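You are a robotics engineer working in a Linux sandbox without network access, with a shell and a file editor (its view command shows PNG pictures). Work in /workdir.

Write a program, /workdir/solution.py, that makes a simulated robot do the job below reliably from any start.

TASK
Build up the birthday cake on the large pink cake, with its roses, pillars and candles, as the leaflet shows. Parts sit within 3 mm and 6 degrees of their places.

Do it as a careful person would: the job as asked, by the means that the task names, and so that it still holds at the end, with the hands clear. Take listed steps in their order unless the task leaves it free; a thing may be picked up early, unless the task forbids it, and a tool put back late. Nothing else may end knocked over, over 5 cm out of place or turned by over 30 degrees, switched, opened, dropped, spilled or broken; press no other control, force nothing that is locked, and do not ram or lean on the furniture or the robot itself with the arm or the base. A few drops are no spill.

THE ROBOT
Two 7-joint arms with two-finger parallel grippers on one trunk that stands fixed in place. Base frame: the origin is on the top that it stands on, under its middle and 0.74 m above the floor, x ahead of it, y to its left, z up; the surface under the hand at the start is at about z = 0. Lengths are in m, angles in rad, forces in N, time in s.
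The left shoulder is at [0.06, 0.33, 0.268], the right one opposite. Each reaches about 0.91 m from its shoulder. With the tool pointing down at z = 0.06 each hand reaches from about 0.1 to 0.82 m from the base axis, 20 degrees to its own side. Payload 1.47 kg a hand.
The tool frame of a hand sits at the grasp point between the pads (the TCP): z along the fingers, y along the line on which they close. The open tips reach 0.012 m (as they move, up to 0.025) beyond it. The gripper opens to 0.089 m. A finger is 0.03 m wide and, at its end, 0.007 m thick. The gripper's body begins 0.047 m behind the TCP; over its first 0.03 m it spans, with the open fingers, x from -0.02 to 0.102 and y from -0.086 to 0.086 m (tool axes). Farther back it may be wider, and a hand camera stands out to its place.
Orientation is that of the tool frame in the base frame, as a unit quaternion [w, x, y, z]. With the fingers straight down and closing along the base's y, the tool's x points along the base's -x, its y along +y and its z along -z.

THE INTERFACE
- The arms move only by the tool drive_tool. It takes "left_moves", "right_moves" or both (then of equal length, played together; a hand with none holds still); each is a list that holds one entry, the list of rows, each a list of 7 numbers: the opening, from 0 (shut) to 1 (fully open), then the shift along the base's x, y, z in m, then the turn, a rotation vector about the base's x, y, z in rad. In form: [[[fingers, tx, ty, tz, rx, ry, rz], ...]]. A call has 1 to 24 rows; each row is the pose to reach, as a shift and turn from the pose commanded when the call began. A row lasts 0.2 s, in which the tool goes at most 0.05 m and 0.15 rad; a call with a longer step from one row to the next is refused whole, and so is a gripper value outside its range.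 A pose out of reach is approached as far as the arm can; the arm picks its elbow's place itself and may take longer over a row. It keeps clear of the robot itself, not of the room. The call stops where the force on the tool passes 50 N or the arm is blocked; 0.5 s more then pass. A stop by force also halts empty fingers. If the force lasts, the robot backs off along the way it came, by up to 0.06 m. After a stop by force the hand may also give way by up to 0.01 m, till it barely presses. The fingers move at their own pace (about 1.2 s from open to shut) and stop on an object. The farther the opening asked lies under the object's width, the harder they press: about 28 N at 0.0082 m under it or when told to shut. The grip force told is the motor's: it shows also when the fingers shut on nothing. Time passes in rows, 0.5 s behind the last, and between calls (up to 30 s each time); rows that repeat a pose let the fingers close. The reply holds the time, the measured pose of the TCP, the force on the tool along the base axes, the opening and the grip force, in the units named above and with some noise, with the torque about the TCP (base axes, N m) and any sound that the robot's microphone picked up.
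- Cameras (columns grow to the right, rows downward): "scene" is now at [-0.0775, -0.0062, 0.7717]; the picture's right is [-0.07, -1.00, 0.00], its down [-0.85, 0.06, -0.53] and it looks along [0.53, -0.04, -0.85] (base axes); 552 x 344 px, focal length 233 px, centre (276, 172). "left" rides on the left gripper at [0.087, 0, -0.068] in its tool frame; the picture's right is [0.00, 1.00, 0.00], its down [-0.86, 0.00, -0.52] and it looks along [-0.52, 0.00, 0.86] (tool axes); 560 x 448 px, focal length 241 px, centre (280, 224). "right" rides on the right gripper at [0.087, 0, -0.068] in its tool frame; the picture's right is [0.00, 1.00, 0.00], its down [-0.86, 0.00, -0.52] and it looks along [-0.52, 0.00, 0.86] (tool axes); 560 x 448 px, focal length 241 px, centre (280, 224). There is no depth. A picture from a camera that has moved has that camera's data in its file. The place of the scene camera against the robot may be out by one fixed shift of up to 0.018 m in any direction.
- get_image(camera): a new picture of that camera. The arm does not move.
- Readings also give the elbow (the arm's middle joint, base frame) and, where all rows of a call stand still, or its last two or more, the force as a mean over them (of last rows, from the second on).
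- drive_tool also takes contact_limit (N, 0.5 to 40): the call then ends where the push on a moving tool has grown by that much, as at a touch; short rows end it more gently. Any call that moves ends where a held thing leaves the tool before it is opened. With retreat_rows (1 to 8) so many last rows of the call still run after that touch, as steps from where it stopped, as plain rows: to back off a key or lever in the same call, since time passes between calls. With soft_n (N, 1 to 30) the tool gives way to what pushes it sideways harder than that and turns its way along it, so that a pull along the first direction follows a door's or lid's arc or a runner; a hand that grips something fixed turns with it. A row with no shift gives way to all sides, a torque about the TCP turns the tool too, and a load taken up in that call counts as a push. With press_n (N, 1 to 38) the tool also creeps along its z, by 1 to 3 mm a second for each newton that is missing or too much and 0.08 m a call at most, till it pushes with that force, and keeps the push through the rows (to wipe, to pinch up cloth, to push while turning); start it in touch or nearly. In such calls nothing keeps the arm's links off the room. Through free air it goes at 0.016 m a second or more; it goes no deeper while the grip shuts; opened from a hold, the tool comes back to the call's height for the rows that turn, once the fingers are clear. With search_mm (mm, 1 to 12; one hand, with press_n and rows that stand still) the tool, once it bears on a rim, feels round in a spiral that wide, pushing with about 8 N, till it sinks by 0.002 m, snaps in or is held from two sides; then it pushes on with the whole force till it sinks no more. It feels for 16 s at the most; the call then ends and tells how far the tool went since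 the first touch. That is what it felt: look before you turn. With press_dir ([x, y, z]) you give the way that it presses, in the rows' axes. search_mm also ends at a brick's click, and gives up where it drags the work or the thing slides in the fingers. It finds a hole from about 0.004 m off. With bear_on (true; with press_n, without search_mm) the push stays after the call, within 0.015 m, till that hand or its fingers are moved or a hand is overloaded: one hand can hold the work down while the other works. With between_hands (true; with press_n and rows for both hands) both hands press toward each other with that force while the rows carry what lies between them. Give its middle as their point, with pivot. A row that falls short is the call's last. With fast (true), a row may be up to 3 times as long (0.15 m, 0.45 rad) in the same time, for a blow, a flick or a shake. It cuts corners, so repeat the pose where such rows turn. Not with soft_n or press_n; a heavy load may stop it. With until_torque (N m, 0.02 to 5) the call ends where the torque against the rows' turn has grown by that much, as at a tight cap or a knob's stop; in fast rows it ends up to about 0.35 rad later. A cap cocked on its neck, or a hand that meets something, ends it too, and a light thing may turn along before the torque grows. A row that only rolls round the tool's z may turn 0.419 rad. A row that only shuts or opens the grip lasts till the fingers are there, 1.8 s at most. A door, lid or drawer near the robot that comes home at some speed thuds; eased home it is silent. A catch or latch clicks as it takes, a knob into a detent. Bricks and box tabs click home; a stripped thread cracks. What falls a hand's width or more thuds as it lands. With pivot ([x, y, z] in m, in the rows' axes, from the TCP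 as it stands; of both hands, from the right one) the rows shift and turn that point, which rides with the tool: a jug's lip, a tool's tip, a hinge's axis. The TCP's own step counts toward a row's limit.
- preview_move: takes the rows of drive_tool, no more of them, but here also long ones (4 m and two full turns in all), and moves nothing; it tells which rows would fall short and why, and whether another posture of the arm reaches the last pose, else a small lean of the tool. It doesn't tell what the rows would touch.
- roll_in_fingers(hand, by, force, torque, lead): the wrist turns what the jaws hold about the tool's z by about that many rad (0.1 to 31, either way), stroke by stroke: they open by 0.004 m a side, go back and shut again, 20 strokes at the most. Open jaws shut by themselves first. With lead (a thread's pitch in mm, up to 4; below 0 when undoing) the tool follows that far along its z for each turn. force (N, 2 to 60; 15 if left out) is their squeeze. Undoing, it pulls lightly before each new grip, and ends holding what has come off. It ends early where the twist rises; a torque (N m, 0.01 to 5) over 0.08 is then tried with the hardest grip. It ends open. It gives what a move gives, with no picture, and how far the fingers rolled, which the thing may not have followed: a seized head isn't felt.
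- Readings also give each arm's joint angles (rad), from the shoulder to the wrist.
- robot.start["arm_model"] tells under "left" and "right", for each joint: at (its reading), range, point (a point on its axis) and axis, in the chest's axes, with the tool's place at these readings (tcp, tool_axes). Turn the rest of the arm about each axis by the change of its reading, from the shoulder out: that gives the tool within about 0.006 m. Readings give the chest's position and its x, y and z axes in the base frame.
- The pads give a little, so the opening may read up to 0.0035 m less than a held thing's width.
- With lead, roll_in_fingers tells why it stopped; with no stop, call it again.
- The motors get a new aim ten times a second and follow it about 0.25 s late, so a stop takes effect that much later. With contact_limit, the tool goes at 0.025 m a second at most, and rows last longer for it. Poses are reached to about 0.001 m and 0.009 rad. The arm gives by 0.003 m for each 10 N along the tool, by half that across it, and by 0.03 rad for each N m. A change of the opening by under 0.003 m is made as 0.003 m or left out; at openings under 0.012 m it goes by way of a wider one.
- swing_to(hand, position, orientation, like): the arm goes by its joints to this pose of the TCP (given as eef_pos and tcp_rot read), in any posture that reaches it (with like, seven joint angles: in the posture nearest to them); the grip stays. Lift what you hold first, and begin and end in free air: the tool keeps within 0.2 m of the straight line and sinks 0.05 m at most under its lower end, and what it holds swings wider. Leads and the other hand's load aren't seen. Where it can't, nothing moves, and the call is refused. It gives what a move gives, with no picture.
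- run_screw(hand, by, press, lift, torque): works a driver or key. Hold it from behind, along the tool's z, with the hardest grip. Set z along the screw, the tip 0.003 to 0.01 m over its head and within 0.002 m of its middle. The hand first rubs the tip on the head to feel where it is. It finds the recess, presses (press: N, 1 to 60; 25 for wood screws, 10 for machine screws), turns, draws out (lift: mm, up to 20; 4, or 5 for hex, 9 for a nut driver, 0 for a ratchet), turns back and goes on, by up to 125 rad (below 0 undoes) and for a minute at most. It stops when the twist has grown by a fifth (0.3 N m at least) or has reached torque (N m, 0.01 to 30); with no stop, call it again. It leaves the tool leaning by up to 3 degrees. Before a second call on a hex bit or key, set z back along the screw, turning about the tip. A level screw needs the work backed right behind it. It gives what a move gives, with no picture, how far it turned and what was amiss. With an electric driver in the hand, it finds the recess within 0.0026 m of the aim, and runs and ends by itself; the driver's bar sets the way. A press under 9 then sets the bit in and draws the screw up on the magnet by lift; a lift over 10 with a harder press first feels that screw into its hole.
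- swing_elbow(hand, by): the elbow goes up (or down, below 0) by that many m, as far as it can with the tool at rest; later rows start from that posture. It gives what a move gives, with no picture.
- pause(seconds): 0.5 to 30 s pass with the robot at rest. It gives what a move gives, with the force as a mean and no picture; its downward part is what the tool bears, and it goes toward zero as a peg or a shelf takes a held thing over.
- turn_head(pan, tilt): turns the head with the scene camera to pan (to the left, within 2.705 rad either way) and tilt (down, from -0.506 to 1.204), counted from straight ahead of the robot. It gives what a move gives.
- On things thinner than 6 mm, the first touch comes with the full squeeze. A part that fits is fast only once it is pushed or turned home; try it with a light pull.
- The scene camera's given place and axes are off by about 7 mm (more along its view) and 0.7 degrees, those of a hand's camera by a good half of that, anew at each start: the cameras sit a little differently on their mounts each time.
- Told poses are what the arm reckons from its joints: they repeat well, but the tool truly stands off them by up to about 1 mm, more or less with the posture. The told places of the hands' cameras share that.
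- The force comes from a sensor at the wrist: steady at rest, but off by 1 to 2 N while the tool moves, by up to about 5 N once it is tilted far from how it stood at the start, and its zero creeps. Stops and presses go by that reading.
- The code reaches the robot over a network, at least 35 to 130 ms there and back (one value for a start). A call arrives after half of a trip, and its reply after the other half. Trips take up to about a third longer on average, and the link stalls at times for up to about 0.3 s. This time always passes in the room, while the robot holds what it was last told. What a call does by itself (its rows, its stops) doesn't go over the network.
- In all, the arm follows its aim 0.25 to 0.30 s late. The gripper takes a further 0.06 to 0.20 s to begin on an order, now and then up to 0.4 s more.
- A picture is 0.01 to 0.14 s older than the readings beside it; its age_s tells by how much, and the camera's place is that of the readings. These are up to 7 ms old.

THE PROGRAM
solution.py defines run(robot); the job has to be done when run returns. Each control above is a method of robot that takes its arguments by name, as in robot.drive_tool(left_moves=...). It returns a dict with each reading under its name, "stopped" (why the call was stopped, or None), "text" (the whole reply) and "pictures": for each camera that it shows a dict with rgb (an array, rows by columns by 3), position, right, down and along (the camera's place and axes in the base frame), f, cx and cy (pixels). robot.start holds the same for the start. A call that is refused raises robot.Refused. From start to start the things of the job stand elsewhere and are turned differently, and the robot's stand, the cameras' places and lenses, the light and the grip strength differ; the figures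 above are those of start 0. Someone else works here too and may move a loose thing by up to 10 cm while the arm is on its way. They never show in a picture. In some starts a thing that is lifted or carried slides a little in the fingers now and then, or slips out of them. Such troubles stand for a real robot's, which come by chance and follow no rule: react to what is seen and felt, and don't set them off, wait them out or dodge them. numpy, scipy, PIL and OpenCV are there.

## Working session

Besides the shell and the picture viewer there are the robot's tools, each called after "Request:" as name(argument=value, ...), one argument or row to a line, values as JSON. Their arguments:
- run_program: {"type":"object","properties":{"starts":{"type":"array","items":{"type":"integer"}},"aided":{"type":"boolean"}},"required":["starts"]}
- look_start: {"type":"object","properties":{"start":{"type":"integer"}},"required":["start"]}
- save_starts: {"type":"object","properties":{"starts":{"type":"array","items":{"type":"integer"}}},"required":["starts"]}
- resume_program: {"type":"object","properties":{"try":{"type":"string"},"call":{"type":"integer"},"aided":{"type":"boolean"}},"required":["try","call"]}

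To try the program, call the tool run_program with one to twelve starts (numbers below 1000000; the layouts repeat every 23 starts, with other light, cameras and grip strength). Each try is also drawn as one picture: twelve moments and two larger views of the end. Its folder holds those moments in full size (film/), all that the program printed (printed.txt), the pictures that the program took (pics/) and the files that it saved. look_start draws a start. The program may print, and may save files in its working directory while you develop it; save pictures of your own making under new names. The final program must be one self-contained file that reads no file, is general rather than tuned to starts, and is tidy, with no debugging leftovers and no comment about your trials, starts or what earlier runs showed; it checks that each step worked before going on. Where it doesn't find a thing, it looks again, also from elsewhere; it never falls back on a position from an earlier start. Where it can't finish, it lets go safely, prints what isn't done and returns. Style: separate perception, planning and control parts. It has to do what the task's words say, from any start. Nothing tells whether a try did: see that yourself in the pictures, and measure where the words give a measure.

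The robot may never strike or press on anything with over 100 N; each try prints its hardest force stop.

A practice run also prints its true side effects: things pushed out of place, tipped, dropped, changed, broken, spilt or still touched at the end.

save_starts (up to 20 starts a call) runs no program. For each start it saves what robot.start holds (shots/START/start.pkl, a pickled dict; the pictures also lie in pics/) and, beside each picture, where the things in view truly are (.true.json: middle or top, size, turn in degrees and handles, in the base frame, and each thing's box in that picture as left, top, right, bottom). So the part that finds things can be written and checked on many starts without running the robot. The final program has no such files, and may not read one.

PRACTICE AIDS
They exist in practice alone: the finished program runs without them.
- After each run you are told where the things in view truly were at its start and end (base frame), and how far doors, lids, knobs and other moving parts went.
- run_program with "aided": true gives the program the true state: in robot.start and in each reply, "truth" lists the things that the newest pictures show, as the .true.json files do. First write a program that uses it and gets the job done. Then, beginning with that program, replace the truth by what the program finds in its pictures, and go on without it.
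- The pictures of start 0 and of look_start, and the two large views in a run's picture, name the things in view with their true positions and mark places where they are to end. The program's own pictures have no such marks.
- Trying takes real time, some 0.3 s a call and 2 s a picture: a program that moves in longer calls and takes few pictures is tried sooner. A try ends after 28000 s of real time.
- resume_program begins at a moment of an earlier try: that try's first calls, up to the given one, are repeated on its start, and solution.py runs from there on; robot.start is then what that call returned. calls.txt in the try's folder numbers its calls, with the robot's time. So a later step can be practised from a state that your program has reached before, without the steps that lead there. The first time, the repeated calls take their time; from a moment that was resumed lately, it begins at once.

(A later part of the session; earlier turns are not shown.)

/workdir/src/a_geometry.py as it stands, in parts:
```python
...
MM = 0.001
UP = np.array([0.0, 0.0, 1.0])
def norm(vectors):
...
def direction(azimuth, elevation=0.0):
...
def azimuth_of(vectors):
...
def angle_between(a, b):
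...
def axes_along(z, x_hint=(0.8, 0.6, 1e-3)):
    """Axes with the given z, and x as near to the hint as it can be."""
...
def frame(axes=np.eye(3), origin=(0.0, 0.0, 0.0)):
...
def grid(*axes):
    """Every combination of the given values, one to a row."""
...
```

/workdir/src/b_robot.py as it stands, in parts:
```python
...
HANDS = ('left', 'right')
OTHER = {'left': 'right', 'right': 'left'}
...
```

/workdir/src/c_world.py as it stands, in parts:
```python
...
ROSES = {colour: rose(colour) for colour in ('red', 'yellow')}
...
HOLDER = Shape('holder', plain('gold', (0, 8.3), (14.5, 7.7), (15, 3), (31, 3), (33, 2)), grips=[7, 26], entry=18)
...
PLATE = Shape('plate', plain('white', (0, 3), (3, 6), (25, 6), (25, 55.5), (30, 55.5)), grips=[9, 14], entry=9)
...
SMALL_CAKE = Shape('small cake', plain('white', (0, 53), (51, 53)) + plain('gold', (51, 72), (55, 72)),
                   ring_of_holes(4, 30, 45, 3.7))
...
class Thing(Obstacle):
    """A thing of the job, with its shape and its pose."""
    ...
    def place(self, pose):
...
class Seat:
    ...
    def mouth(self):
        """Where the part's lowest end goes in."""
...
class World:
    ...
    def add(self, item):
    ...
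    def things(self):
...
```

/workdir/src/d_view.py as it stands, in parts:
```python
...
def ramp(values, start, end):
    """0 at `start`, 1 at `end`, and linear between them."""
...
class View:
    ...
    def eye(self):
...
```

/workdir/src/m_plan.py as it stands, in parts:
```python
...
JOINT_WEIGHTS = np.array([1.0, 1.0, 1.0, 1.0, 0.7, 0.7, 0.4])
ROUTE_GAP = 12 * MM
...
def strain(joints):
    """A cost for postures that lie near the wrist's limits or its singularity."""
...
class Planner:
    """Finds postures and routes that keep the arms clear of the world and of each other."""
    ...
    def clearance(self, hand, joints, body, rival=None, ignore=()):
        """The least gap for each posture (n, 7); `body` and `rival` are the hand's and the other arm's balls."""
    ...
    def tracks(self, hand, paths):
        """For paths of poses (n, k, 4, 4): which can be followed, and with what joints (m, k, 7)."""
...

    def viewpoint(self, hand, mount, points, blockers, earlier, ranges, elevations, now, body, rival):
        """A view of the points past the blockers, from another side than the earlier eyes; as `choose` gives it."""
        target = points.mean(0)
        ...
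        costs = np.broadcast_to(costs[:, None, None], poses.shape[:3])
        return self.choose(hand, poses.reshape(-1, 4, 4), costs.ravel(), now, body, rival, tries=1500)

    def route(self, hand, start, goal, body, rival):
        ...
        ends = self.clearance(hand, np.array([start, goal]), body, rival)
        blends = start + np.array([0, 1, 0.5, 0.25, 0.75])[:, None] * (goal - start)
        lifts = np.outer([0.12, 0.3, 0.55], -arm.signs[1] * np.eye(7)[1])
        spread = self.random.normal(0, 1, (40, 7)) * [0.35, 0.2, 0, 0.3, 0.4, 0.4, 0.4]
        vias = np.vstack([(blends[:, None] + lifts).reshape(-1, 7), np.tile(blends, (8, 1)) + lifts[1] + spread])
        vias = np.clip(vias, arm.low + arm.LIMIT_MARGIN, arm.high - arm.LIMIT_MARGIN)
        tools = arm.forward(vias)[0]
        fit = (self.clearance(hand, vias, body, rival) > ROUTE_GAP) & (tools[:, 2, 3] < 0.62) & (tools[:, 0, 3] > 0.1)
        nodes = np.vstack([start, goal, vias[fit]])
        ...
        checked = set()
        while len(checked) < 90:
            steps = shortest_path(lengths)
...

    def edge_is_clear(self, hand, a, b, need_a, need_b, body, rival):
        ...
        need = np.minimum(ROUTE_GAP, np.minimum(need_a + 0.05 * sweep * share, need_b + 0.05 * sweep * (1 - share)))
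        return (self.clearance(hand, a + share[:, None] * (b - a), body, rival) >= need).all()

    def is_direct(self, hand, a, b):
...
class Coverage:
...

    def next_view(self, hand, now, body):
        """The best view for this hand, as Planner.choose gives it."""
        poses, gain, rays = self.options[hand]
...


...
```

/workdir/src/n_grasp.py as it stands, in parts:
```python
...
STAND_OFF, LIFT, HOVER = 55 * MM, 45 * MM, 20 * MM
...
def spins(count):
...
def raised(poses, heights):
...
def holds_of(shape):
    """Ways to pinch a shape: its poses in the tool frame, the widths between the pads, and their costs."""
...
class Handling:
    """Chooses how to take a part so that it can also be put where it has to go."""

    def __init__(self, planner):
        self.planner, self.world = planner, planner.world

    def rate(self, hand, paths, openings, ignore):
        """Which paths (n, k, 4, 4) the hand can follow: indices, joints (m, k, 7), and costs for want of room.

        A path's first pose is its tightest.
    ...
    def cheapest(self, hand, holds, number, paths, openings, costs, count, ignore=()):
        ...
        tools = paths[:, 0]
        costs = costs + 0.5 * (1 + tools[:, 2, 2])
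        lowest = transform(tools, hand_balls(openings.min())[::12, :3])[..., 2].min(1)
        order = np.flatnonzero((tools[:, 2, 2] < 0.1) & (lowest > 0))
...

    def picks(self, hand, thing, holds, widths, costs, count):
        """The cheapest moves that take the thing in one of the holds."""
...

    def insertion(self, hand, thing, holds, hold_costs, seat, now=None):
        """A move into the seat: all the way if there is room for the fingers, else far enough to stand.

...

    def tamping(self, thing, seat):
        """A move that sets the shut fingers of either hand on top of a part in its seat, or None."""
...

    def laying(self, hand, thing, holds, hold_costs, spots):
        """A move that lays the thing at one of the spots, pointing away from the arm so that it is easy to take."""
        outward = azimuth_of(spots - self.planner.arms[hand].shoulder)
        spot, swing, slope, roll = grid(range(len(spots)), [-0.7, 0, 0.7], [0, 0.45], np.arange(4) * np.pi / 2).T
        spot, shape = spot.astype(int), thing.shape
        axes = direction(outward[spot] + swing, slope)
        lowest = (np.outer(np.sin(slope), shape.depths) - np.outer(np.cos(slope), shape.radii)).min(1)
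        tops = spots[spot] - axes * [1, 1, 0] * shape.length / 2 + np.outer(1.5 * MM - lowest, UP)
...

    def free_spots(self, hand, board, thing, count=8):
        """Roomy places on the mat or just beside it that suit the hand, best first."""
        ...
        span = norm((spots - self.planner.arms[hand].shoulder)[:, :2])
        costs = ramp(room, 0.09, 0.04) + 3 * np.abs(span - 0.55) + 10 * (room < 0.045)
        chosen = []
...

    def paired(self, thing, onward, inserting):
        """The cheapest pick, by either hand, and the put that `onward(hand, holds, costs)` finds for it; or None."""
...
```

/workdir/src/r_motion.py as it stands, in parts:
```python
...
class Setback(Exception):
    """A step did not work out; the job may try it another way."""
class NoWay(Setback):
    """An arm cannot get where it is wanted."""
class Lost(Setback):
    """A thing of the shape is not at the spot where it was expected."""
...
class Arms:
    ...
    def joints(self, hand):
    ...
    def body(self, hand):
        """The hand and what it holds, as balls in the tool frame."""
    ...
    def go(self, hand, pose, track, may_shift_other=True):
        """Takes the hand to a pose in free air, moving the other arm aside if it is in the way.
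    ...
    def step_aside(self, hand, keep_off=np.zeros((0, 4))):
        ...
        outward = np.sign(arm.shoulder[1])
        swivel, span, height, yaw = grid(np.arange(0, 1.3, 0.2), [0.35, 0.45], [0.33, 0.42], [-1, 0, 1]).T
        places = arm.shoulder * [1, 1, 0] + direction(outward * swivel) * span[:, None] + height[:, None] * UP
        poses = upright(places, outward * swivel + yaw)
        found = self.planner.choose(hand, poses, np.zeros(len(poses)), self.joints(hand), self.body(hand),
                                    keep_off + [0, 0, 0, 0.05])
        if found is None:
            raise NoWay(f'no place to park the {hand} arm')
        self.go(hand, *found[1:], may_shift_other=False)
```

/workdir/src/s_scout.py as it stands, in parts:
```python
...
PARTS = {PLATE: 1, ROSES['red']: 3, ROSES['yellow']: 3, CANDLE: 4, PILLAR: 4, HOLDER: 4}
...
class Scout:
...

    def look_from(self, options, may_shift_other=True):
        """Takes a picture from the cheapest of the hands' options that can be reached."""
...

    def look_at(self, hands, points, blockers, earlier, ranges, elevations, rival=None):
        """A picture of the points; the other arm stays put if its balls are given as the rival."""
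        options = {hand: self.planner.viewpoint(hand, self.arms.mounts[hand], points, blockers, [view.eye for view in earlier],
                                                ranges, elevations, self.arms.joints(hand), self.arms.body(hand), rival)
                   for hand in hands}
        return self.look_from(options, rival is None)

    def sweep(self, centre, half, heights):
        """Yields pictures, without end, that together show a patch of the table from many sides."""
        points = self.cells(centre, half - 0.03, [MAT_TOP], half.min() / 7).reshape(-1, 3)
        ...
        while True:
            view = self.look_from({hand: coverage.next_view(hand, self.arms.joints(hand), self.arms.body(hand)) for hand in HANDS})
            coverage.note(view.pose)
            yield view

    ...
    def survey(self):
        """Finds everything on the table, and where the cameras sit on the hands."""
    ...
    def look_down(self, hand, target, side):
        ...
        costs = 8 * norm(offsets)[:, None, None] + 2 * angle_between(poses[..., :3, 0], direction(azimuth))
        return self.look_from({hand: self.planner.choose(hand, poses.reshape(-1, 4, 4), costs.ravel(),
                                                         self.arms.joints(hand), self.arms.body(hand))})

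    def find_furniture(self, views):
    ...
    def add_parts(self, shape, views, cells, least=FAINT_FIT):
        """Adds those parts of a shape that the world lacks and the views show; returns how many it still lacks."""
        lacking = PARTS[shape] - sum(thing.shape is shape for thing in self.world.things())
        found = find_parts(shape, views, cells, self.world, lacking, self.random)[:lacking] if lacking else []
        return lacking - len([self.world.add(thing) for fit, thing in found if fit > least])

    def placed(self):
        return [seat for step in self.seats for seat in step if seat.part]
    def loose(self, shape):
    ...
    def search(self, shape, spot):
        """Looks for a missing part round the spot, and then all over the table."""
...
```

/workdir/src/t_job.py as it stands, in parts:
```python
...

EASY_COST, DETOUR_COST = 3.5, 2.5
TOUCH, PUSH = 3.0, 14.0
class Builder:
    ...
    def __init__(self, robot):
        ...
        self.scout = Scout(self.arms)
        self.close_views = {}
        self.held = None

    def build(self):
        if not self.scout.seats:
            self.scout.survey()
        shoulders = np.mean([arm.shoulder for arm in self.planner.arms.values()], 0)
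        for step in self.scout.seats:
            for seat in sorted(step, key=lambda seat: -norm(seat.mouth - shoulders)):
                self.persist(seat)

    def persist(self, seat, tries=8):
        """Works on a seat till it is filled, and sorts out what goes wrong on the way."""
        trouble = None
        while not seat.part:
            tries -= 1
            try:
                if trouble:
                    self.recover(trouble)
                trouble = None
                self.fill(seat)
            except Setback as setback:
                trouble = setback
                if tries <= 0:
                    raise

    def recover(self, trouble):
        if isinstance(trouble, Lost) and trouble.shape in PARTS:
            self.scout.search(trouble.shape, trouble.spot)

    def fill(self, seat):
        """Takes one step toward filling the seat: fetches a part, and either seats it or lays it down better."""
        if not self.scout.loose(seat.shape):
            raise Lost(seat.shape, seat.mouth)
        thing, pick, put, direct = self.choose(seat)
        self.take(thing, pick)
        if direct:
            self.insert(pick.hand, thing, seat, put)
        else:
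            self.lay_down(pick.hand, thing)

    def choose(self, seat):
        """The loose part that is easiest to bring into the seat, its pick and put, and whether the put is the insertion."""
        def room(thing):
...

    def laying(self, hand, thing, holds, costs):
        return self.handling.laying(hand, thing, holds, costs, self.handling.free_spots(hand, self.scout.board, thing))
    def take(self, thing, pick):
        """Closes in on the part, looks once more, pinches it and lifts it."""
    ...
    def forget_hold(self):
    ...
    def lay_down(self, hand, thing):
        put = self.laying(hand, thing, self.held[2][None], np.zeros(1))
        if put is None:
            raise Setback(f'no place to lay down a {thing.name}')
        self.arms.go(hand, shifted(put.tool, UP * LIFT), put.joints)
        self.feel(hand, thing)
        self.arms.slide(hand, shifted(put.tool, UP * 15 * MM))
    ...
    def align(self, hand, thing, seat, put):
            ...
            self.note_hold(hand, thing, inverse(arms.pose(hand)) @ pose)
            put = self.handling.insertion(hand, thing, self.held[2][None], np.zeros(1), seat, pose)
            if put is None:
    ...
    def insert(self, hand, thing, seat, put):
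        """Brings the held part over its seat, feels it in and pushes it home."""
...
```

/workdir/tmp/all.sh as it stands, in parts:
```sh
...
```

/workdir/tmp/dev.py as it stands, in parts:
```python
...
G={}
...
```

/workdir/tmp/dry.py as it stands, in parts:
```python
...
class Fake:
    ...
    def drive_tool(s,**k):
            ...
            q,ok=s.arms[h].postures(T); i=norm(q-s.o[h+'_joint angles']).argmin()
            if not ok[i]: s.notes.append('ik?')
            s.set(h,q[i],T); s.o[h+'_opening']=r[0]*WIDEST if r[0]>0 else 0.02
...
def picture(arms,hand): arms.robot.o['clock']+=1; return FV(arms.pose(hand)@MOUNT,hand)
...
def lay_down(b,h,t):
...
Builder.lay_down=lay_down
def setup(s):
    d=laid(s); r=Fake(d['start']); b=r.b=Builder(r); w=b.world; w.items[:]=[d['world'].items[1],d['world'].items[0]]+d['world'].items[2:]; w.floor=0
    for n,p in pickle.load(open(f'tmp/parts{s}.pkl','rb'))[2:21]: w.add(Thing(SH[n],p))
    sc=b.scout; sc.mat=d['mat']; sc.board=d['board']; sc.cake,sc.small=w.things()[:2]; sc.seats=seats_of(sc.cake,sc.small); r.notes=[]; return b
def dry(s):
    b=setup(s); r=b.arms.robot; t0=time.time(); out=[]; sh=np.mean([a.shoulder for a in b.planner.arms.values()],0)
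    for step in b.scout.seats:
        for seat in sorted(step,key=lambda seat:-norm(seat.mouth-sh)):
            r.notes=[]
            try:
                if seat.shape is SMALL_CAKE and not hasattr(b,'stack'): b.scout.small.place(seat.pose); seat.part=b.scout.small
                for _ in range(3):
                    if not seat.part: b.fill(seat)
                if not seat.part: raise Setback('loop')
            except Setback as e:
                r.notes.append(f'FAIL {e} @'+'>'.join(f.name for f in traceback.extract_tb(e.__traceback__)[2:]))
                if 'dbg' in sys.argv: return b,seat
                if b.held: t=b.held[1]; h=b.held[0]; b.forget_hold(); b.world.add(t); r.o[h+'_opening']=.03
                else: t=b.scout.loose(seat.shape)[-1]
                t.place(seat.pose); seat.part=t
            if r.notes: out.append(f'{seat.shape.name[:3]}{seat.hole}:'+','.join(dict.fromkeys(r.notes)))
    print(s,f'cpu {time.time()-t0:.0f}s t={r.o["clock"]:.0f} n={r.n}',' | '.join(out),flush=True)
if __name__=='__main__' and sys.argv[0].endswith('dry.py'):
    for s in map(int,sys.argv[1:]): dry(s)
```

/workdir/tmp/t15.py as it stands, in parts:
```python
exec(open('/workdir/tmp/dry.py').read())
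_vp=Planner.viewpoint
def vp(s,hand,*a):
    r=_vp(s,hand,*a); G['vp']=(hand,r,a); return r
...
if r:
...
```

```bash
cd /workdir; python3 - <<'EOF'
p='src/m_plan.py'; s=open(p).read()
a=s.index("        blends = start + np.array([0, 1, 0.5"); b=s.index("        vias = np.clip(vias, arm.low")
s=s[:a]+'''        blends = start + np.array([0, 1, 0.5, 0.25, 0.75])[:, None] * (goal - start)
        lift, fold = grid([0.12, 0.3, 0.55], [0, 1]).T
        detours = lift[:, None] * arm.signs * (np.outer(fold, np.eye(7)[3]) - np.eye(7)[1])
        vias = (blends[:, None] + detours).reshape(-1, 7)
        spread = self.random.normal(0, 1, (4, *vias.shape)) * [0.3, 0.15, 0, 0.3, 0.45, 0.4, 0.4]
        vias = np.vstack([vias, *(vias + spread)])
'''+s[b:]
s=s.replace("while len(checked) < 90:","while len(checked) < 400:")
s=s.replace('''        return (self.clearance(hand, a + share[:, None] * (b - a), body, rival) >= need).all()
''','''        return all((self.clearance(hand, a + share[some, None] * (b - a), body, rival) >= need[some]).all()
                   for some in (np.s_[1::5], np.s_[:]))
''')
open(p,'w').write(s)
EOF
time bash tmp/all.sh tmp/dry.py
```

```text
0 cpu 39s t=1034 n=447 red4:FAIL no way to a place to look from @insert>align>watch>look_at>look_from | hol2:FAIL no way to a place to look from @insert>align>watch>look_at>look_from
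1 cpu 44s t=1200 n=523 red0:LAY,FAIL loop @ | pil6:LAY
2 cpu 62s t=1127 n=492 red0:ik? | red2:FAIL no way to take a red rose @choose | pil9:LAY | pil7:LAY
3 cpu 43s t=1074 n=465 yel3:FAIL no way to a place to look from @insert>align>watch>look_at>look_from | red0:FAIL no way to a place to look from @insert>align>watch>look_at>look_from
4 cpu 56s t=1175 n=515 red4:ik? | yel3:LAY,FAIL loop @ | yel1:LAY,FAIL loop @
6 cpu 43s t=1151 n=503 red0:ik? | red2:LAY,FAIL loop @ | hol1:LAY
7 cpu 46s t=1117 n=488 red0:FAIL no way to a place to look from @insert>align>watch>look_at>look_from | hol2:FAIL no way to a place to look from @insert>align>watch>look_at>look_from | hol0:LAY | hol3:LAY
9 cpu 52s t=1017 n=443 pil9:FAIL no way to take a pillar @choose | hol3:FAIL no place to park the left arm @take>go>step_aside
11 cpu 44s t=1081 n=459 yel1:ik? | pil6:LAY | pil7:FAIL no place to park the left arm @take>go>step_aside
13 cpu 57s t=1124 n=486 yel1:LAY,FAIL no place to park the left arm @take>go>step_aside | red0:FAIL no way to a place to look from @insert>align>watch>look_at>look_from | yel5:LAY,FAIL loop @ | pil6:LAY
18 cpu 61s t=1144 n=501 yel3:LAY | pil9:LAY | pil8:FAIL no way to take a pillar @choose | hol1:FAIL no place to park the left arm @take>go>step_aside | hol2:LAY
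19 cpu 48s t=1093 n=474 yel1:ik? | red4:LAY,FAIL loop @ | pil6:FAIL no place to park the right arm @take>go>step_aside
real	5m10.390s
user	9m19.151s
sys	0m30.885s
```

```bash
cd /workdir; cat > tmp/t16.py <<'EOF'
exec(open('/workdir/tmp/dry.py').read())
for s in map(int,sys.argv[1:]):
    b=setup(s); H=b.handling
    t=b.scout.loose(ROSES['red'])[0]
    for step in (0,4):
      if step==4:
        for st in b.scout.seats[:4]:
            for seat in st:
                x=b.scout.loose(seat.shape)[0]; x.place(seat.pose); seat.part=x
        t=b.scout.loose(HOLDER)[0]
      holds,widths,costs=holds_of(t.shape); pit=np.round(np.degrees(np.arctan2(holds[:,0,2],holds[:,2,2])))
      line=f'{s} {t.name[:3]}'
      for seat in b.scout.seats[step]:
        line+=f' |{np.round(seat.mouth[:2],2)}'
        for h in HANDS:
            ok=[int(p) for p in (90,80,70,60,-60,-70,-80,-90) if H.insertion(h,t,holds[(pit==p)&(widths>.01)],costs[(pit==p)&(widths>.01)],seat)]
            line+=f' {h[0]}{min(ok+[0])},{max(ok+[0])}'
      print(line.replace('  ',' '))
    sp=H.free_spots('left',b.scout.board,t)[0]
    if s in (0,7):
      for sh in (ROSES['red'],HOLDER):
        t=Thing(sh,frame(axes_along(direction(azimuth_of(sp-b.planner.arms['left'].shoulder)),UP),sp+UP*sh.radius)); holds,widths,costs=holds_of(sh)
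        P=H.picks('left',t,holds,widths,costs,999)
        print(sorted({(int(np.round(np.degrees(np.arctan2(p.hold[0,2],p.hold[2,2])))),int(np.round(1000*(p.hold[0,3]+p.hold[0,2]*sh.grips[0])))) for p in P if p.opening>2*sh.radius}))
EOF
bash tmp/all.sh tmp/t16.py
```

```text
0 red |[0.4 0.04] l-80,80 r-80,80 |[0.48 0.06] l-90,80 r-80,80 |[0.53 0. ] l-90,80 r-90,80 |[ 0.51 -0.07] l-80,80 r-90,80 |[ 0.44 -0.09] l-90,80 r-90,80 |[ 0.38 -0.03] l-90,80 r-80,80
0 hol |[0.46 0.01] l-90,90 r-90,90 |[ 0.49 -0.02] l-90,90 r-90,90 |[ 0.46 -0.05] l-90,90 r-90,90 |[ 0.43 -0.02] l-90,90 r-90,90
[(70, -9), (70, 0), (80, -9), (80, 0), (80, 9), (90, -9), (90, 0), (90, 9), (100, -9), (100, 0), (100, 9), (110, 0), (110, 9)]
[(70, -27), (70, -9), (80, -28), (80, -9), (80, 0), (90, -28), (90, -9), (90, 0), (90, 9), (100, 0), (100, 9), (110, 9)]
1 red |[0.41 0.03] l-80,80 r-80,80 |[0.48 0.05] l-90,80 r-80,80 |[ 0.54 -0. ] l-90,80 r-80,70 |[ 0.52 -0.07] l-80,80 r-90,80 |[ 0.44 -0.09] l-90,80 r-80,80 |[ 0.39 -0.04] l-90,80 r-80,80
1 hol |[0.46 0.01] l-90,90 r-90,90 |[ 0.49 -0.02] l-90,90 r-90,90 |[ 0.46 -0.05] l-90,90 r-90,90 |[ 0.43 -0.02] l-90,90 r-90,90
2 red |[0.54 0.16] l-90,80 r-80,80 |[0.5 0.09] l-90,80 r-90,70 |[0.42 0.09] l-80,70 r-90,70 |[0.39 0.15] l-80,80 r-70,80 |[0.42 0.22] l-80,80 r-70,60 |[0.5 0.22] l-80,80 r-70,70
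2 hol |[0.48 0.13] l-90,90 r-90,90 |[0.44 0.13] l-90,90 r-90,90 |[0.44 0.18] l-90,90 r-90,80 |[0.48 0.18] l-90,90 r-90,90
3 red |[0.41 0.02] l-80,80 r-90,80 |[0.48 0.04] l-90,80 r-80,80 |[ 0.54 -0.01] l-90,80 r-90,80 |[ 0.52 -0.08] l-80,80 r-90,80 |[ 0.44 -0.1 ] l-90,80 r-90,80 |[ 0.39 -0.05] l-90,80 r-80,80
3 hol |[ 0.46 -0. ] l-90,90 r-90,90 |[ 0.49 -0.03] l-90,90 r-90,90 |[ 0.46 -0.06] l-90,90 r-90,90 |[ 0.43 -0.03] l-90,90 r-90,90
4 red |[0.43 0.08] l-80,70 r-80,70 |[0.36 0.12] l-80,80 r-80,80 |[0.36 0.19] l-80,80 r-70,70 |[0.42 0.23] l-80,80 r-70,0 |[0.49 0.19] l-90,80 r-70,60 |[0.49 0.12] l-90,80 r-80,70
4 hol |[0.4 0.14] l-90,90 r-90,90 |[0.4 0.18] l-90,90 r-90,80 |[0.45 0.18] l-90,90 r-90,90 |[0.45 0.14] l-90,90 r-90,90
6 red |[0.59 0.19] l-90,80 r-80,80 |[0.56 0.13] l-90,80 r-90,80 |[0.48 0.12] l-90,80 r-90,80 |[0.44 0.19] l-80,80 r-80,80 |[0.48 0.25] l-90,80 r-70,70 |[0.55 0.26] l-90,80 r-70,0
6 hol |[0.54 0.17] l-90,90 r-90,90 |[0.5 0.17] l-90,90 r-90,90 |[0.5 0.21] l-90,90 r-90,90 |[0.54 0.21] l-90,90 r-90,80
7 red |[0.41 0.02] l-80,80 r-90,80 |[0.49 0.04] l-90,80 r-90,80 |[ 0.54 -0.01] l-90,80 r-90,80 |[ 0.52 -0.08] l-80,80 r-90,80 |[ 0.45 -0.1 ] l-90,80 r-90,80 |[ 0.39 -0.05] l-90,80 r-80,80
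7 hol |[ 0.47 -0. ] l-90,90 r-90,90 |[ 0.5 -0.03] l-90,90 r-90,90 |[ 0.47 -0.06] l-90,90 r-90,90 |[ 0.44 -0.03] l-90,90 r-90,90
[(50, -9), (70, -9), (70, 0), (80, -9), (80, 0), (80, 9), (90, -9), (90, 0), (90, 9), (100, -9), (100, 0), (100, 9), (110, 0), (110, 9)]
[(70, -27), (70, -9), (80, -28), (80, -9), (80, 0), (90, -28), (90, -9), (90, 0), (90, 9), (100, 0), (100, 9), (110, 9)]
9 red |[0.41 0.02] l-80,80 r-90,80 |[0.48 0.04] l-90,80 r-90,80 |[ 0.54 -0.01] l-90,80 r-90,80 |[ 0.52 -0.08] l-80,80 r-90,80 |[ 0.44 -0.1 ] l-90,80 r-90,80 |[ 0.39 -0.05] l-90,80 r-80,80
9 hol |[ 0.46 -0. ] l-90,90 r-90,90 |[ 0.49 -0.03] l-90,90 r-90,90 |[ 0.46 -0.06] l-90,90 r-90,90 |[ 0.43 -0.03] l-90,90 r-90,90
11 red |[0.5 0.22] l-90,80 r-70,70 |[0.57 0.18] l-90,80 r-70,0 |[0.57 0.11] l-80,80 r-90,80 |[0.5 0.07] l-90,80 r-90,70 |[0.44 0.11] l-90,80 r-80,80 |[0.44 0.18] l-80,80 r-70,70
11 hol |[0.52 0.17] l-90,90 r-90,90 |[0.52 0.12] l-90,90 r-90,90 |[0.48 0.12] l-90,90 r-90,90 |[0.48 0.17] l-90,90 r-90,80
13 red |[0.38 0. ] l-80,80 r-90,80 |[0.45 0.02] l-90,80 r-80,80 |[ 0.5 -0.04] l-90,80 r-90,80 |[ 0.48 -0.11] l-80,80 r-90,80 |[ 0.41 -0.13] l-80,80 r-80,80 |[ 0.35 -0.07] l-70,80 r-70,80
13 hol |[ 0.43 -0.02] l-90,90 r-90,90 |[ 0.46 -0.06] l-90,90 r-90,90 |[ 0.43 -0.08] l-90,90 r-90,90 |[ 0.4 -0.05] l-90,90 r-90,90
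18 red |[0.55 0.09] l-90,80 r-80,80 |[0.57 0.02] l-90,80 r-90,80 |[ 0.52 -0.03] l-90,80 r-90,80 |[ 0.44 -0.01] l-90,80 r-90,80 |[0.43 0.06] l-90,80 r-80,80 |[0.48 0.11] l-90,80 r-80,70
18 hol |[0.53 0.04] l-90,90 r-90,90 |[0.5 0.01] l-90,90 r-90,90 |[0.47 0.04] l-90,90 r-90,90 |[0.5 0.07] l-90,90 r-90,90
19 red |[0.5 0.24] l-90,80 r-70,70 |[0.56 0.2 ] l-90,80 r-70,0 |[0.56 0.12] l-90,80 r-90,80 |[0.49 0.09] l-90,80 r-90,80 |[0.43 0.13] l-90,80 r-80,70 |[0.43 0.2 ] l-70,80 r-70,70
19 hol |[0.52 0.18] l-90,90 r-90,80 |[0.52 0.14] l-90,90 r-90,90 |[0.48 0.14] l-90,90 r-90,90 |[0.48 0.18] l-90,90 r-90,90
```

```bash
cd /workdir; python3 - <<'EOF'
p='src/n_grasp.py'; s=open(p).read()
s=s.replace('''        costs = costs + 0.5 * (1 + tools[:, 2, 2])
''','''        crowding = ramp(norm((tools[:, :3, 3] - self.planner.arms[OTHER[hand]].shoulder)[:, :2]), 0.5, 0.25)
        costs = costs + 0.5 * (1 + tools[:, 2, 2]) + 1.5 * crowding + self.planner.random.normal(0, self.whim, len(costs))
''')
s=s.replace('''    """Chooses how to take a part so that it can also be put where it has to go."""

    def __init__(self, planner):
        self.planner, self.world = planner, planner.world
''','''    """Chooses how to take a part so that it can also be put where it has to go.

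    `whim` blurs the costs, so that a way that has failed is not chosen over and over.
    """

    def __init__(self, planner):
        self.planner, self.world, self.whim = planner, planner.world, 0.0
''')
a=s.index("    def insertion("); b=s.index("    def tamping(")
s=s[:a]+'''    def insertion(self, hand, thing, holds, hold_costs, seats, now=None):
        """A move into one of the seats: all the way if there is room for the fingers, else far enough to stand.

        Seats far from the robot are favoured, as the near ones would bar the way to them. If the
        thing's pose is given as `now`, it is turned about its axis as little as may be.
        """
        entry, poses = thing.shape.entry, np.array([seat.pose for seat in seats])
        if now is not None and thing.shape is not PLATE:
            poses = frame(axes_along(-UP, now[:3, 0]), poses[:, :3, 3])
        goals = (poses[:, None] @ spins(4 if thing.shape is PLATE else 24)).reshape(-1, 4, 4)
        costs = 20 * thing.shape.length * ramp(goals[:, 0, 3] - poses[:, 0, 3].max(), 0, -0.06)
        if now is not None:
            costs += 1.5 * np.sqrt(angle_between(goals[:, :3, 0], now[:3, 0] * [1, 1, 0]))
        shorts = np.array([0, entry - 11 * MM] if entry > 15 * MM else [0])
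        costs = np.add.outer(costs, 0.9 * (shorts > 0)).ravel()
        return self.put(hand, thing, holds, hold_costs, raised(goals, shorts).reshape(-1, 4, 4), costs, entry + LIFT)

'''+s[b:]
s=s.replace('''pointing away from the arm so that it is easy to take."""
        outward = azimuth_of(spots - self.planner.arms[hand].shoulder)
        spot, swing, slope, roll = grid(range(len(spots)), [-0.7, 0, 0.7], [0, 0.45], np.arange(4) * np.pi / 2).T
        spot, shape = spot.astype(int), thing.shape
        axes = direction(outward[spot] + swing, slope)
''','''pointing toward the arm so that it is easy to take."""
        inward = azimuth_of(self.planner.arms[hand].shoulder - spots)
        spot, swing, slope, roll = grid(range(len(spots)), np.arange(-2, 3) * 0.7, [0, 0.45], np.arange(4) * np.pi / 2).T
        spot, shape = spot.astype(int), thing.shape
        axes = direction(inward[spot] + swing, slope)
''')
s=s.replace("costs = ramp(room, 0.09, 0.04) + 3 * np.abs(span - 0.55)","costs = ramp(room, 0.09, 0.04) + 3 * np.abs(span - 0.48)")
open(p,'w').write(s)

p='src/r_motion.py'; s=open(p).read()
s=s.replace('''        found = self.planner.choose(hand, poses, np.zeros(len(poses)), self.joints(hand), self.body(hand),
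                                    keep_off + [0, 0, 0, 0.05])
        if found is None:
            raise NoWay(f'no place to park the {hand} arm')
        self.go(hand, *found[1:], may_shift_other=False)
''','''        for berth in (0.07, 0.03, 0.0):
            found = self.planner.choose(hand, poses, np.zeros(len(poses)), self.joints(hand), self.body(hand),
                                        keep_off + [0, 0, 0, berth])
            if found:
                return self.go(hand, *found[1:], may_shift_other=False)
        raise NoWay(f'no place to park the {hand} arm')
''')
s=s.replace("grid(np.arange(0, 1.3, 0.2), [0.35, 0.45], [0.33, 0.42], [-1, 0, 1])","grid(np.arange(-0.4, 1.3, 0.2), [0.25, 0.35, 0.45], [0.25, 0.33, 0.42], [-1, 0, 1])")
open(p,'w').write(s)

p='src/t_job.py'; s=open(p).read()
a=s.index("    def build(self):"); b=s.index("    def laying(")
s=s[:a]+'''    def build(self):
        if not self.scout.seats:
            self.scout.survey()
        for step in self.scout.seats:
            self.complete(step)

    def complete(self, seats):
        """Works till the seats of one step are filled, and sorts out what goes wrong on the way."""
        trouble, in_vain = None, 0
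        while free := [seat for seat in seats if not seat.part]:
            if in_vain > PATIENCE:
                raise trouble or Setback(f'a {free[0].shape.name} would not go into its place')
            self.handling.whim = 0.1 * max(in_vain - 1, 0)
            try:
                if trouble:
                    self.recover(trouble)
                trouble = None
                self.advance(free)
            except Setback as setback:
                trouble = setback
            in_vain = 0 if any(seat.part for seat in free) else in_vain + 1

    def recover(self, trouble):
        if isinstance(trouble, Lost) and trouble.shape in PARTS:
            self.scout.search(trouble.shape, trouble.spot)

    def advance(self, seats):
        """Fetches a part for one of the seats, and either seats it or lays it down where it is easier to take."""
        if self.held:
            hand, thing, hold = self.held
            put = self.insertion(seats, thing, hand, hold[None], np.zeros(1))
        else:
            thing, pick, put = self.choose(seats)
            self.take(thing, pick)
            hand = pick.hand
        if put:
            self.insert(hand, thing, min(seats, key=lambda seat: norm((put.tool @ put.hold - seat.pose)[:3, 3])), put)
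        else:
            self.lay_down(hand, thing)

    def choose(self, seats):
        """The part to take next, its pick, and its insertion or None. Awkward parts go first, while there is most room."""
        shapes = dict.fromkeys(seat.shape for seat in seats)
        plans, parts = [], [thing for shape in shapes for thing in self.scout.loose(shape)]
        for thing in sorted(parts, key=lambda thing: -thing.axis[2]):
            if thing not in self.close_views:
                self.close_views[thing] = self.scout.inspect(thing)
            direct = self.handling.paired(thing, functools.partial(self.insertion, seats, thing), True)
            if direct:
                plans.append((direct[1].cost, thing, *direct))
            if not direct or direct[1].cost > DETOUR_COST + 1:
                detour = self.handling.paired(thing, functools.partial(self.laying, thing), False)
                if detour:
                    plans.append((detour[1].cost + DETOUR_COST, thing, detour[0], None))
            if any(plan[0] < FAIR_COST for plan in plans):
                break
        if plans:
            return min(plans, key=lambda plan: plan[0])[1:]
        if len(parts) < len(seats):
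            raise Lost(next(seat.shape for seat in seats if self.scout.lacking(seat.shape)), seats[0].mouth)
        raise Setback(f'no way to take a {parts[0].name}')

    def insertion(self, seats, thing, hand, holds, costs):
        return self.handling.insertion(hand, thing, holds, costs, [seat for seat in seats if seat.shape is thing.shape])

'''+s[b:]
s=s.replace("def laying(self, hand, thing, holds, costs):","def laying(self, thing, hand, holds, costs):").replace("self.laying(hand, thing, self.held","self.laying(thing, hand, self.held")
s=s.replace("EASY_COST, DETOUR_COST = 3.5, 2.5","FAIR_COST, DETOUR_COST, PATIENCE = 6.5, 3.5, 9")
s=s.replace("np.zeros(1), seat, pose)","np.zeros(1), [seat], pose)")
open(p,'w').write(s)

p='src/s_scout.py'; s=open(p).read()
s=s.replace('''        lacking = PARTS[shape] - sum(thing.shape is shape for thing in self.world.things())
''','''        lacking = self.lacking(shape)
''')
s=s.replace('''    def placed(self):''','''    def lacking(self, shape):
        return PARTS[shape] - sum(thing.shape is shape for thing in self.world.things())

    def placed(self):''')
open(p,'w').write(s)

p='tmp/dry.py'; s=open(p).read()
a=s.index("    for step in b.scout.seats:"); b=s.index("    print(s,f'cpu")
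s=s[:a]+'''    for step in b.scout.seats:
        while free:=[x for x in step if not x.part]:
            r.notes=[]
            try:
                if free[0].shape is SMALL_CAKE and not hasattr(b,'stack'): b.scout.small.place(free[0].pose); free[0].part=b.scout.small
                for _ in range(5):
                    if not any(x.part for x in free): b.advance(free)
                if not any(x.part for x in free): raise Setback('loop')
            except Setback as e:
                r.notes.append(f'FAIL {e} @'+'>'.join(f.name for f in traceback.extract_tb(e.__traceback__)[2:]))
                if 'dbg' in sys.argv: return b,free
                if b.held: t=b.held[1]; h=b.held[0]; b.forget_hold(); b.world.add(t); r.o[h+'_opening']=.03
                else: t=b.scout.loose(free[0].shape)[-1]
                seat=min((x for x in free if x.shape is t.shape),key=lambda x:norm(x.mouth-t.top)); t.place(seat.pose); seat.part=t
            seat=[x for x in free if x.part][0]
            if r.notes: out.append(f'{seat.shape.name[:3]}{seat.hole}:'+','.join(r.notes))
'''+s[b:]
s=s.replace("s.notes.append('ik?')","s.notes+=[] if 'ik?' in s.notes else ['ik?']")
open(p,'w').write(s)
EOF
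export OMP_NUM_THREADS=1; python3 tmp/t15.py 0 dbg & python3 tmp/t15.py 3 dbg; wait
```

```text
0 cpu 33s t=1095 n=479 
3 cpu 37s t=1110 n=489 Traceback (most recent call last):
  File "/workdir/tmp/t15.py", line 6, in <module>
    b,seat=dry(int(sys.argv[1])); print(b.arms.robot.notes)
    ^^^^^^
TypeError: cannot unpack non-iterable NoneType object
Traceback (most recent call last):
  File "/workdir/tmp/t15.py", line 6, in <module>
    b,seat=dry(int(sys.argv[1])); print(b.arms.robot.notes)
    ^^^^^^
TypeError: cannot unpack non-iterable NoneType object
```

```bash
cd /workdir; cat >> tmp/dry.py <<'EOF'
EOF
python3 - <<'EOF'
p='/workdir/tmp/dry.py'; s=open(p).read()
s=s.replace("def setup(s):",'''_rt=Planner.route
def route(s,hand,a,b,body,rival):
    r=_rt(s,hand,a,b,body,rival)
    if r is None: G['b'].arms.robot.notes.append(f'noroute[{hand[0]} {np.round(a,1)}>{np.round(b,1)} ends{np.round(s.clearance(hand,np.array([a,b]),body,rival),3)}]')
    return r
if 'v' in sys.argv or 1: Planner.route=route
def setup(s):''').replace("r.notes=[]; return b","r.notes=[]; G['b']=b; return b")
open(p,'w').write(s)
EOF
time bash tmp/all.sh tmp/dry.py
```

```text
0 cpu 32s t=1095 n=479 
1 cpu 40s t=1159 n=518 red4:LAY,LAY,LAY,LAY,LAY,FAIL loop @ | yel3:noroute[l [ 0.2 -0.1  0.   2.1 -0.   1.2  1. ]>[ 1.2  1.2 -0.   0.7 -0.9  1.9  1.5] ends[0.03  0.019]],FAIL no way to a place to look from @insert>align>watch>look_at>look_from | yel5:noroute[l [ 0.4 -0.   0.   1.5 -0.   1.6  1. ]>[ 1.4  0.4 -0.   2.  -0.8  1.4  1.3] ends[0.03  0.019]],FAIL no way to a place to look from @insert>align>watch>look_at>look_from | pil7:LAY | pil9:noroute[l [ 0.2  0.5 -0.   1.7  0.6  1.7 -0.8]>[ 1.3  0.6 -0.   1.7 -0.7  1.6  1.4] ends[0.03  0.019]],FAIL no way to a place to look from @insert>align>watch>look_at>look_from
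2 cpu 91s t=1077 n=471 red4:FAIL no way to take a red rose @choose | pil7:LAY | pil8:LAY
3 cpu 35s t=1110 n=489 
4 cpu 79s t=1406 n=635 red0:LAY,ik?,LAY,LAY,LAY,LAY,FAIL loop @ | yel5:LAY,LAY,LAY,LAY,LAY,FAIL loop @ | pil8:LAY | hol1:LAY,LAY,LAY,LAY,LAY,FAIL loop @
6 cpu 33s t=1137 n=500 red0:LAY,ik? | yel3:noroute[l [-0.2 -0.1  0.   1.9 -0.   1.4 -0. ]>[ 1.  -0.4  0.   2.7 -1.   1.1  0.9] ends[0.03  0.024]],FAIL no way to a place to look from @insert>align>watch>look_at>look_from | hol0:LAY
7 cpu 40s t=1191 n=519 hol1:LAY,LAY | hol3:noroute[r [ 0.6  0.   0.   1.8  0.   1.3 -1.8]>[ 1.3  0.5  0.   1.8 -0.5  0.7 -1.3] ends[0.03  0.016]]
9 cpu 33s t=951 n=409 red0:noroute[l [ 0.4 -0.   0.   1.5 -0.   1.6  1. ]>[ 1.3  0.5 -0.   1.9 -0.7  1.5  1.5] ends[0.03  0.029]],FAIL no way to a place to look from @insert>align>watch>look_at>look_from | pil9:FAIL no way to take a pillar @choose | hol1:noroute[r [ 0.2 -0.1 -0.   1.9  0.   1.4 -0. ]>[ 1.2  0.7  0.   1.5 -0.9  1.8  1.8] ends[0.03 0.02]],FAIL no way to a place to look from @insert>align>watch>look_at>look_from | hol3:noroute[r [ 0.  -0.1 -0.   1.9 -0.   1.4 -1. ]>[ 1.3  0.5  0.   1.7 -0.7  1.7  1.9] ends[0.03 0.03]],FAIL no way to a place to look from @insert>align>watch>look_at>look_from
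11 cpu 36s t=1128 n=481 
13 cpu 59s t=1280 n=562 yel3:LAY | yel5:LAY,LAY,LAY,LAY,LAY,FAIL loop @ | pil7:LAY
18 cpu 76s t=1228 n=538 yel3:LAY,LAY,LAY,LAY,LAY,FAIL loop @ | pil6:LAY | pil8:FAIL no way to take a pillar @choose | hol0:LAY
19 cpu 48s t=1176 n=511 red0:LAY,ik?,LAY,LAY,LAY,LAY,FAIL loop @
real	5m13.374s
user	9m39.493s
sys	0m22.531s
```

```bash
cd /workdir; cat > tmp/t17.py <<'EOF'
exec(open('/workdir/tmp/dry.py').read())
s=int(sys.argv[1]); b=setup(s); H=b.handling; H.free_spots
t=b.scout.loose(ROSES['red'])[0]
for hand in HANDS[:1]:
  for sp in H.free_spots(hand,b.scout.board,t)[:1]:
    print('spot',sp)
    for a in np.arange(0,360,60):
        ax=direction(azimuth_of(b.planner.arms[hand].shoulder-sp)+np.radians(a)); t.place(frame(axes_along(ax,UP),sp+UP*t.shape.radius-ax*.018)); line=f'{a}:'
        for seat in b.scout.seats[0][::2]:
            r=H.paired(t,functools.partial(b.insertion,[seat],t),True)
            line+=f' | {np.round(seat.mouth[:2],2)} '+(f'{desc(r[0])} x{1000*(r[0].hold[0,3]+r[0].hold[0,2]*.01):.0f} > {r[1].cost:.1f}' if r else 'none')
        print(line)
EOF
export OMP_NUM_THREADS=1; python3 tmp/t17.py 19 > tmp/o1.txt & python3 tmp/t17.py 4; wait; cat tmp/o1.txt
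```

```text
spot [0.304 0.53  0.   ]
0: | [0.43 0.08] l b-80 t10 c3.1 x-9 > 5.8 | [0.36 0.19] l b-80 t10 c3.1 x-9 > 4.4 | [0.49 0.19] l b-90 t0 c2.0 x-9 > 4.9
60: | [0.43 0.08] l b-80 t10 c3.1 x-9 > 5.8 | [0.36 0.19] l b-80 t10 c3.1 x-9 > 4.4 | [0.49 0.19] l b-90 t0 c2.0 x-9 > 4.9
120: | [0.43 0.08] l b-80 t10 c3.4 x-9 > 6.2 | [0.36 0.19] l b80 t10 c3.4 x9 > 4.8 | [0.49 0.19] l b-90 t0 c2.3 x-9 > 5.3
180: | [0.43 0.08] none | [0.36 0.19] none | [0.49 0.19] none
240: | [0.43 0.08] l b-80 t10 c3.4 x-9 > 6.2 | [0.36 0.19] l b-80 t10 c3.4 x-9 > 4.8 | [0.49 0.19] l b-90 t0 c2.3 x-9 > 5.3
300: | [0.43 0.08] none | [0.36 0.19] l b80 t10 c4.1 x9 > 5.5 | [0.49 0.19] l b80 t10 c4.1 x9 > 5.8
spot [0.3089 0.5463 0.    ]
0: | [0.5  0.24] l b-90 t0 c2.0 x-9 > 4.9 | [0.56 0.12] l b-90 t0 c2.0 x-9 > 5.0 | [0.43 0.13] l b-80 t10 c3.1 x-9 > 4.4
60: | [0.5  0.24] l b-90 t0 c2.0 x-9 > 4.9 | [0.56 0.12] l b-90 t0 c2.0 x-9 > 5.0 | [0.43 0.13] l b-90 t0 c2.0 x-9 > 5.2
120: | [0.5  0.24] l b-90 t0 c2.3 x-9 > 5.2 | [0.56 0.12] l b-90 t0 c2.3 x-9 > 5.3 | [0.43 0.13] l b-90 t0 c2.3 x-9 > 5.5
180: | [0.5  0.24] l b80 t10 c4.1 x9 > 5.7 | [0.56 0.12] l b80 t10 c4.1 x9 > 5.9 | [0.43 0.13] l b80 t10 c4.1 x9 > 6.1
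240: | [0.5  0.24] l b-90 t0 c2.3 x-9 > 5.2 | [0.56 0.12] l b-90 t0 c2.3 x-9 > 5.3 | [0.43 0.13] l b-90 t0 c2.3 x-9 > 5.5
300: | [0.5  0.24] l b-90 t0 c2.2 x-9 > 5.0 | [0.56 0.12] l b-90 t0 c2.2 x-9 > 5.2 | [0.43 0.13] l b-90 t0 c2.2 x-9 > 5.3
```

```bash
cd /workdir; python3 - <<'EOF'
p='src/m_plan.py'; s=open(p).read()
a=s.index("    def choose("); b=s.index("    def viewpoint(")
s=s[:a]+'''    def choose(self, hand, poses, costs, now, body, rival=None, count=4):
        """A few cheap and unlike poses that can be taken with a gap all round, as (cost, hand, pose, joints)."""
        index, joints = self.tracks(hand, poses[:, None])
        joints, found = joints[:, 0], []
        costs = costs[index] + 0.25 * norm((joints - now) * JOINT_WEIGHTS) + strain(joints)
        costs += 1.5 * self.crowding(hand, poses[index])
        order = np.argsort(costs)[:1500]
        for batch in np.split(order, range(60, len(order), 60)) if len(order) else ():
            for i in batch[self.clearance(hand, joints[batch], body, rival) >= ROUTE_GAP + 5 * MM]:
                if all(np.abs(joints[i] - option[3]).max() > 0.5 for option in found):
                    barred = self.clearance(hand, np.linspace(now, joints[i], 8), body, rival).min() < -0.03
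                    found.append((costs[i] + barred, hand, poses[index[i]], joints[i]))
            if len(found) >= count:
                break
        return sorted(found, key=lambda option: option[0])[:2 * count]

    def crowding(self, hand, tools):
        """How near the wrist comes to the other arm's shoulder, from 0 to 1."""
        wrists = tools[:, :3, 3] - 0.15 * tools[:, :3, 2]
        return ramp(norm((wrists - self.arms[OTHER[hand]].shoulder)[:, :2]), 0.5, 0.25)

'''+s[b:]
s=s.replace(", now, body, rival, tries=1500)",", now, body, rival)")
s=s.replace('''"""The best view for this hand, as Planner.choose gives it."""''','''"""The best views for this hand, as Planner.choose gives them."""''')
s=s.replace('''"""A view of the points past the blockers, from another side than the earlier eyes; as `choose` gives it."""''','''"""Views of the points past the blockers, from another side than the earlier eyes; as `choose` gives them."""''').replace("def viewpoint(","def viewpoints(").replace("def next_view(","def next_views(")
open(p,'w').write(s)

p='src/n_grasp.py'; s=open(p).read()
s=s.replace('''        crowding = ramp(norm((tools[:, :3, 3] - self.planner.arms[OTHER[hand]].shoulder)[:, :2]), 0.5, 0.25)
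        costs = costs + 0.5 * (1 + tools[:, 2, 2]) + 1.5 * crowding + self.planner.random.normal(0, self.whim, len(costs))
''','''        costs = costs + 0.5 * (1 + tools[:, 2, 2]) + 1.5 * self.planner.crowding(hand, tools)
        costs += self.planner.random.normal(0, self.whim, len(costs))
''')
open(p,'w').write(s)

p='src/r_motion.py'; s=open(p).read()
s=s.replace('''            if found:
                return self.go(hand, *found[1:], may_shift_other=False)
        raise NoWay(f'no place to park the {hand} arm')
''','''            if found:
                break
        self.go_to_any(found, may_shift_other=False)

    def go_to_any(self, options, may_shift_other=True):
        """Goes to the cheapest of the options (cost, hand, pose, joints) that has a free way; returns its hand."""
        for _, hand, pose, joints in sorted(options, key=lambda option: option[0]):
            try:
                self.go(hand, pose, joints, may_shift_other)
                return hand
            except NoWay:
                continue
        raise NoWay('no free way for an arm')
''')
open(p,'w').write(s)

p='src/s_scout.py'; s=open(p).read()
a=s.index("    def look_from("); b=s.index("    def sweep(")
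s=s[:a]+'''    def look_at(self, hands, points, blockers, earlier, ranges, elevations, rival=None):
        """A picture of the points; the other arm stays put if its balls are given as the rival."""
        arms, eyes = self.arms, [view.eye for view in earlier]
        options = [option for hand in hands
                   for option in self.planner.viewpoints(hand, arms.mounts[hand], points, blockers, eyes, ranges, elevations,
                                                         arms.joints(hand), arms.body(hand), rival)]
        return arms.picture(arms.go_to_any(options, rival is None))

'''+s[b:]
s=s.replace('''            view = self.look_from({hand: coverage.next_view(hand, self.arms.joints(hand), self.arms.body(hand)) for hand in HANDS})
''','''            options = [coverage.next_views(hand, self.arms.joints(hand), self.arms.body(hand)) for hand in HANDS]
            view = self.arms.picture(self.arms.go_to_any(sum(options, [])))
''')
s=s.replace('''        return self.look_from({hand: self.planner.choose(hand, poses.reshape(-1, 4, 4), costs.ravel(),
                                                         self.arms.joints(hand), self.arms.body(hand))})
''','''        options = self.planner.choose(hand, poses.reshape(-1, 4, 4), costs.ravel(), self.arms.joints(hand), self.arms.body(hand))
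        return self.arms.picture(self.arms.go_to_any(options))
''')
open(p,'w').write(s)

p='src/t_job.py'; s=open(p).read()
s=s.replace("FAIR_COST, DETOUR_COST, PATIENCE = 6.5, 3.5, 9","FAIR_COST, DETOUR_COST, PATIENCE = 8.0, 4.5, 9")
s=s.replace('''            if not direct or direct[1].cost > DETOUR_COST + 1:
                detour = self.handling.paired(thing, functools.partial(self.laying, thing), False)
                if detour:
                    plans.append((detour[1].cost + DETOUR_COST, thing, detour[0], None))
''','''            toll = DETOUR_COST * (1 + self.detours[thing])
            if not direct or direct[1].cost > toll + 1:
                detour = self.handling.paired(thing, functools.partial(self.laying, thing), False)
                if detour:
                    plans.append((detour[1].cost + toll, thing, detour[0], None))
''')
s=s.replace('''        self.close_views = {}
''','''        self.close_views, self.detours = {}, collections.Counter()
''')
s=s.replace('''            raise Setback(f'no place to lay down a {thing.name}')
''','''            raise Setback(f'no place to lay down a {thing.name}')
        self.detours[thing] += 1
''')
open(p,'w').write(s)
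EOF
sed -i "s/^def vp(s,hand/def vp(s,hand/" tmp/t15.py; time bash tmp/all.sh tmp/dry.py
```

```text
0 cpu 30s t=1093 n=468 
1 cpu 31s t=1142 n=483 red2:LAY,ik?
2 cpu 97s t=1107 n=480 red4:FAIL no way to take a red rose @choose | pil7:LAY | pil8:LAY
3 cpu 36s t=1089 n=468 
4 cpu 51s t=1153 n=496 yel5:LAY,ik?,LAY | pil9:LAY | hol3:FAIL no free way for an arm @insert>align>watch>look_at>go_to_any
6 cpu 34s t=1173 n=511 red0:LAY,ik? | hol0:LAY
7 cpu 36s t=1164 n=500 hol1:LAY,LAY
9 cpu 34s t=1051 n=447 pil9:FAIL no way to take a pillar @choose
11 cpu 40s t=1110 n=471 
13 cpu 48s t=1214 n=519 yel3:LAY | yel5:LAY | pil7:LAY
18 cpu 71s t=1161 n=493 yel3:LAY | pil6:LAY | pil8:FAIL no way to take a pillar @choose | hol0:LAY
19 cpu 36s t=1089 n=464 
real	4m42.241s
user	8m37.616s
sys	0m25.040s
```

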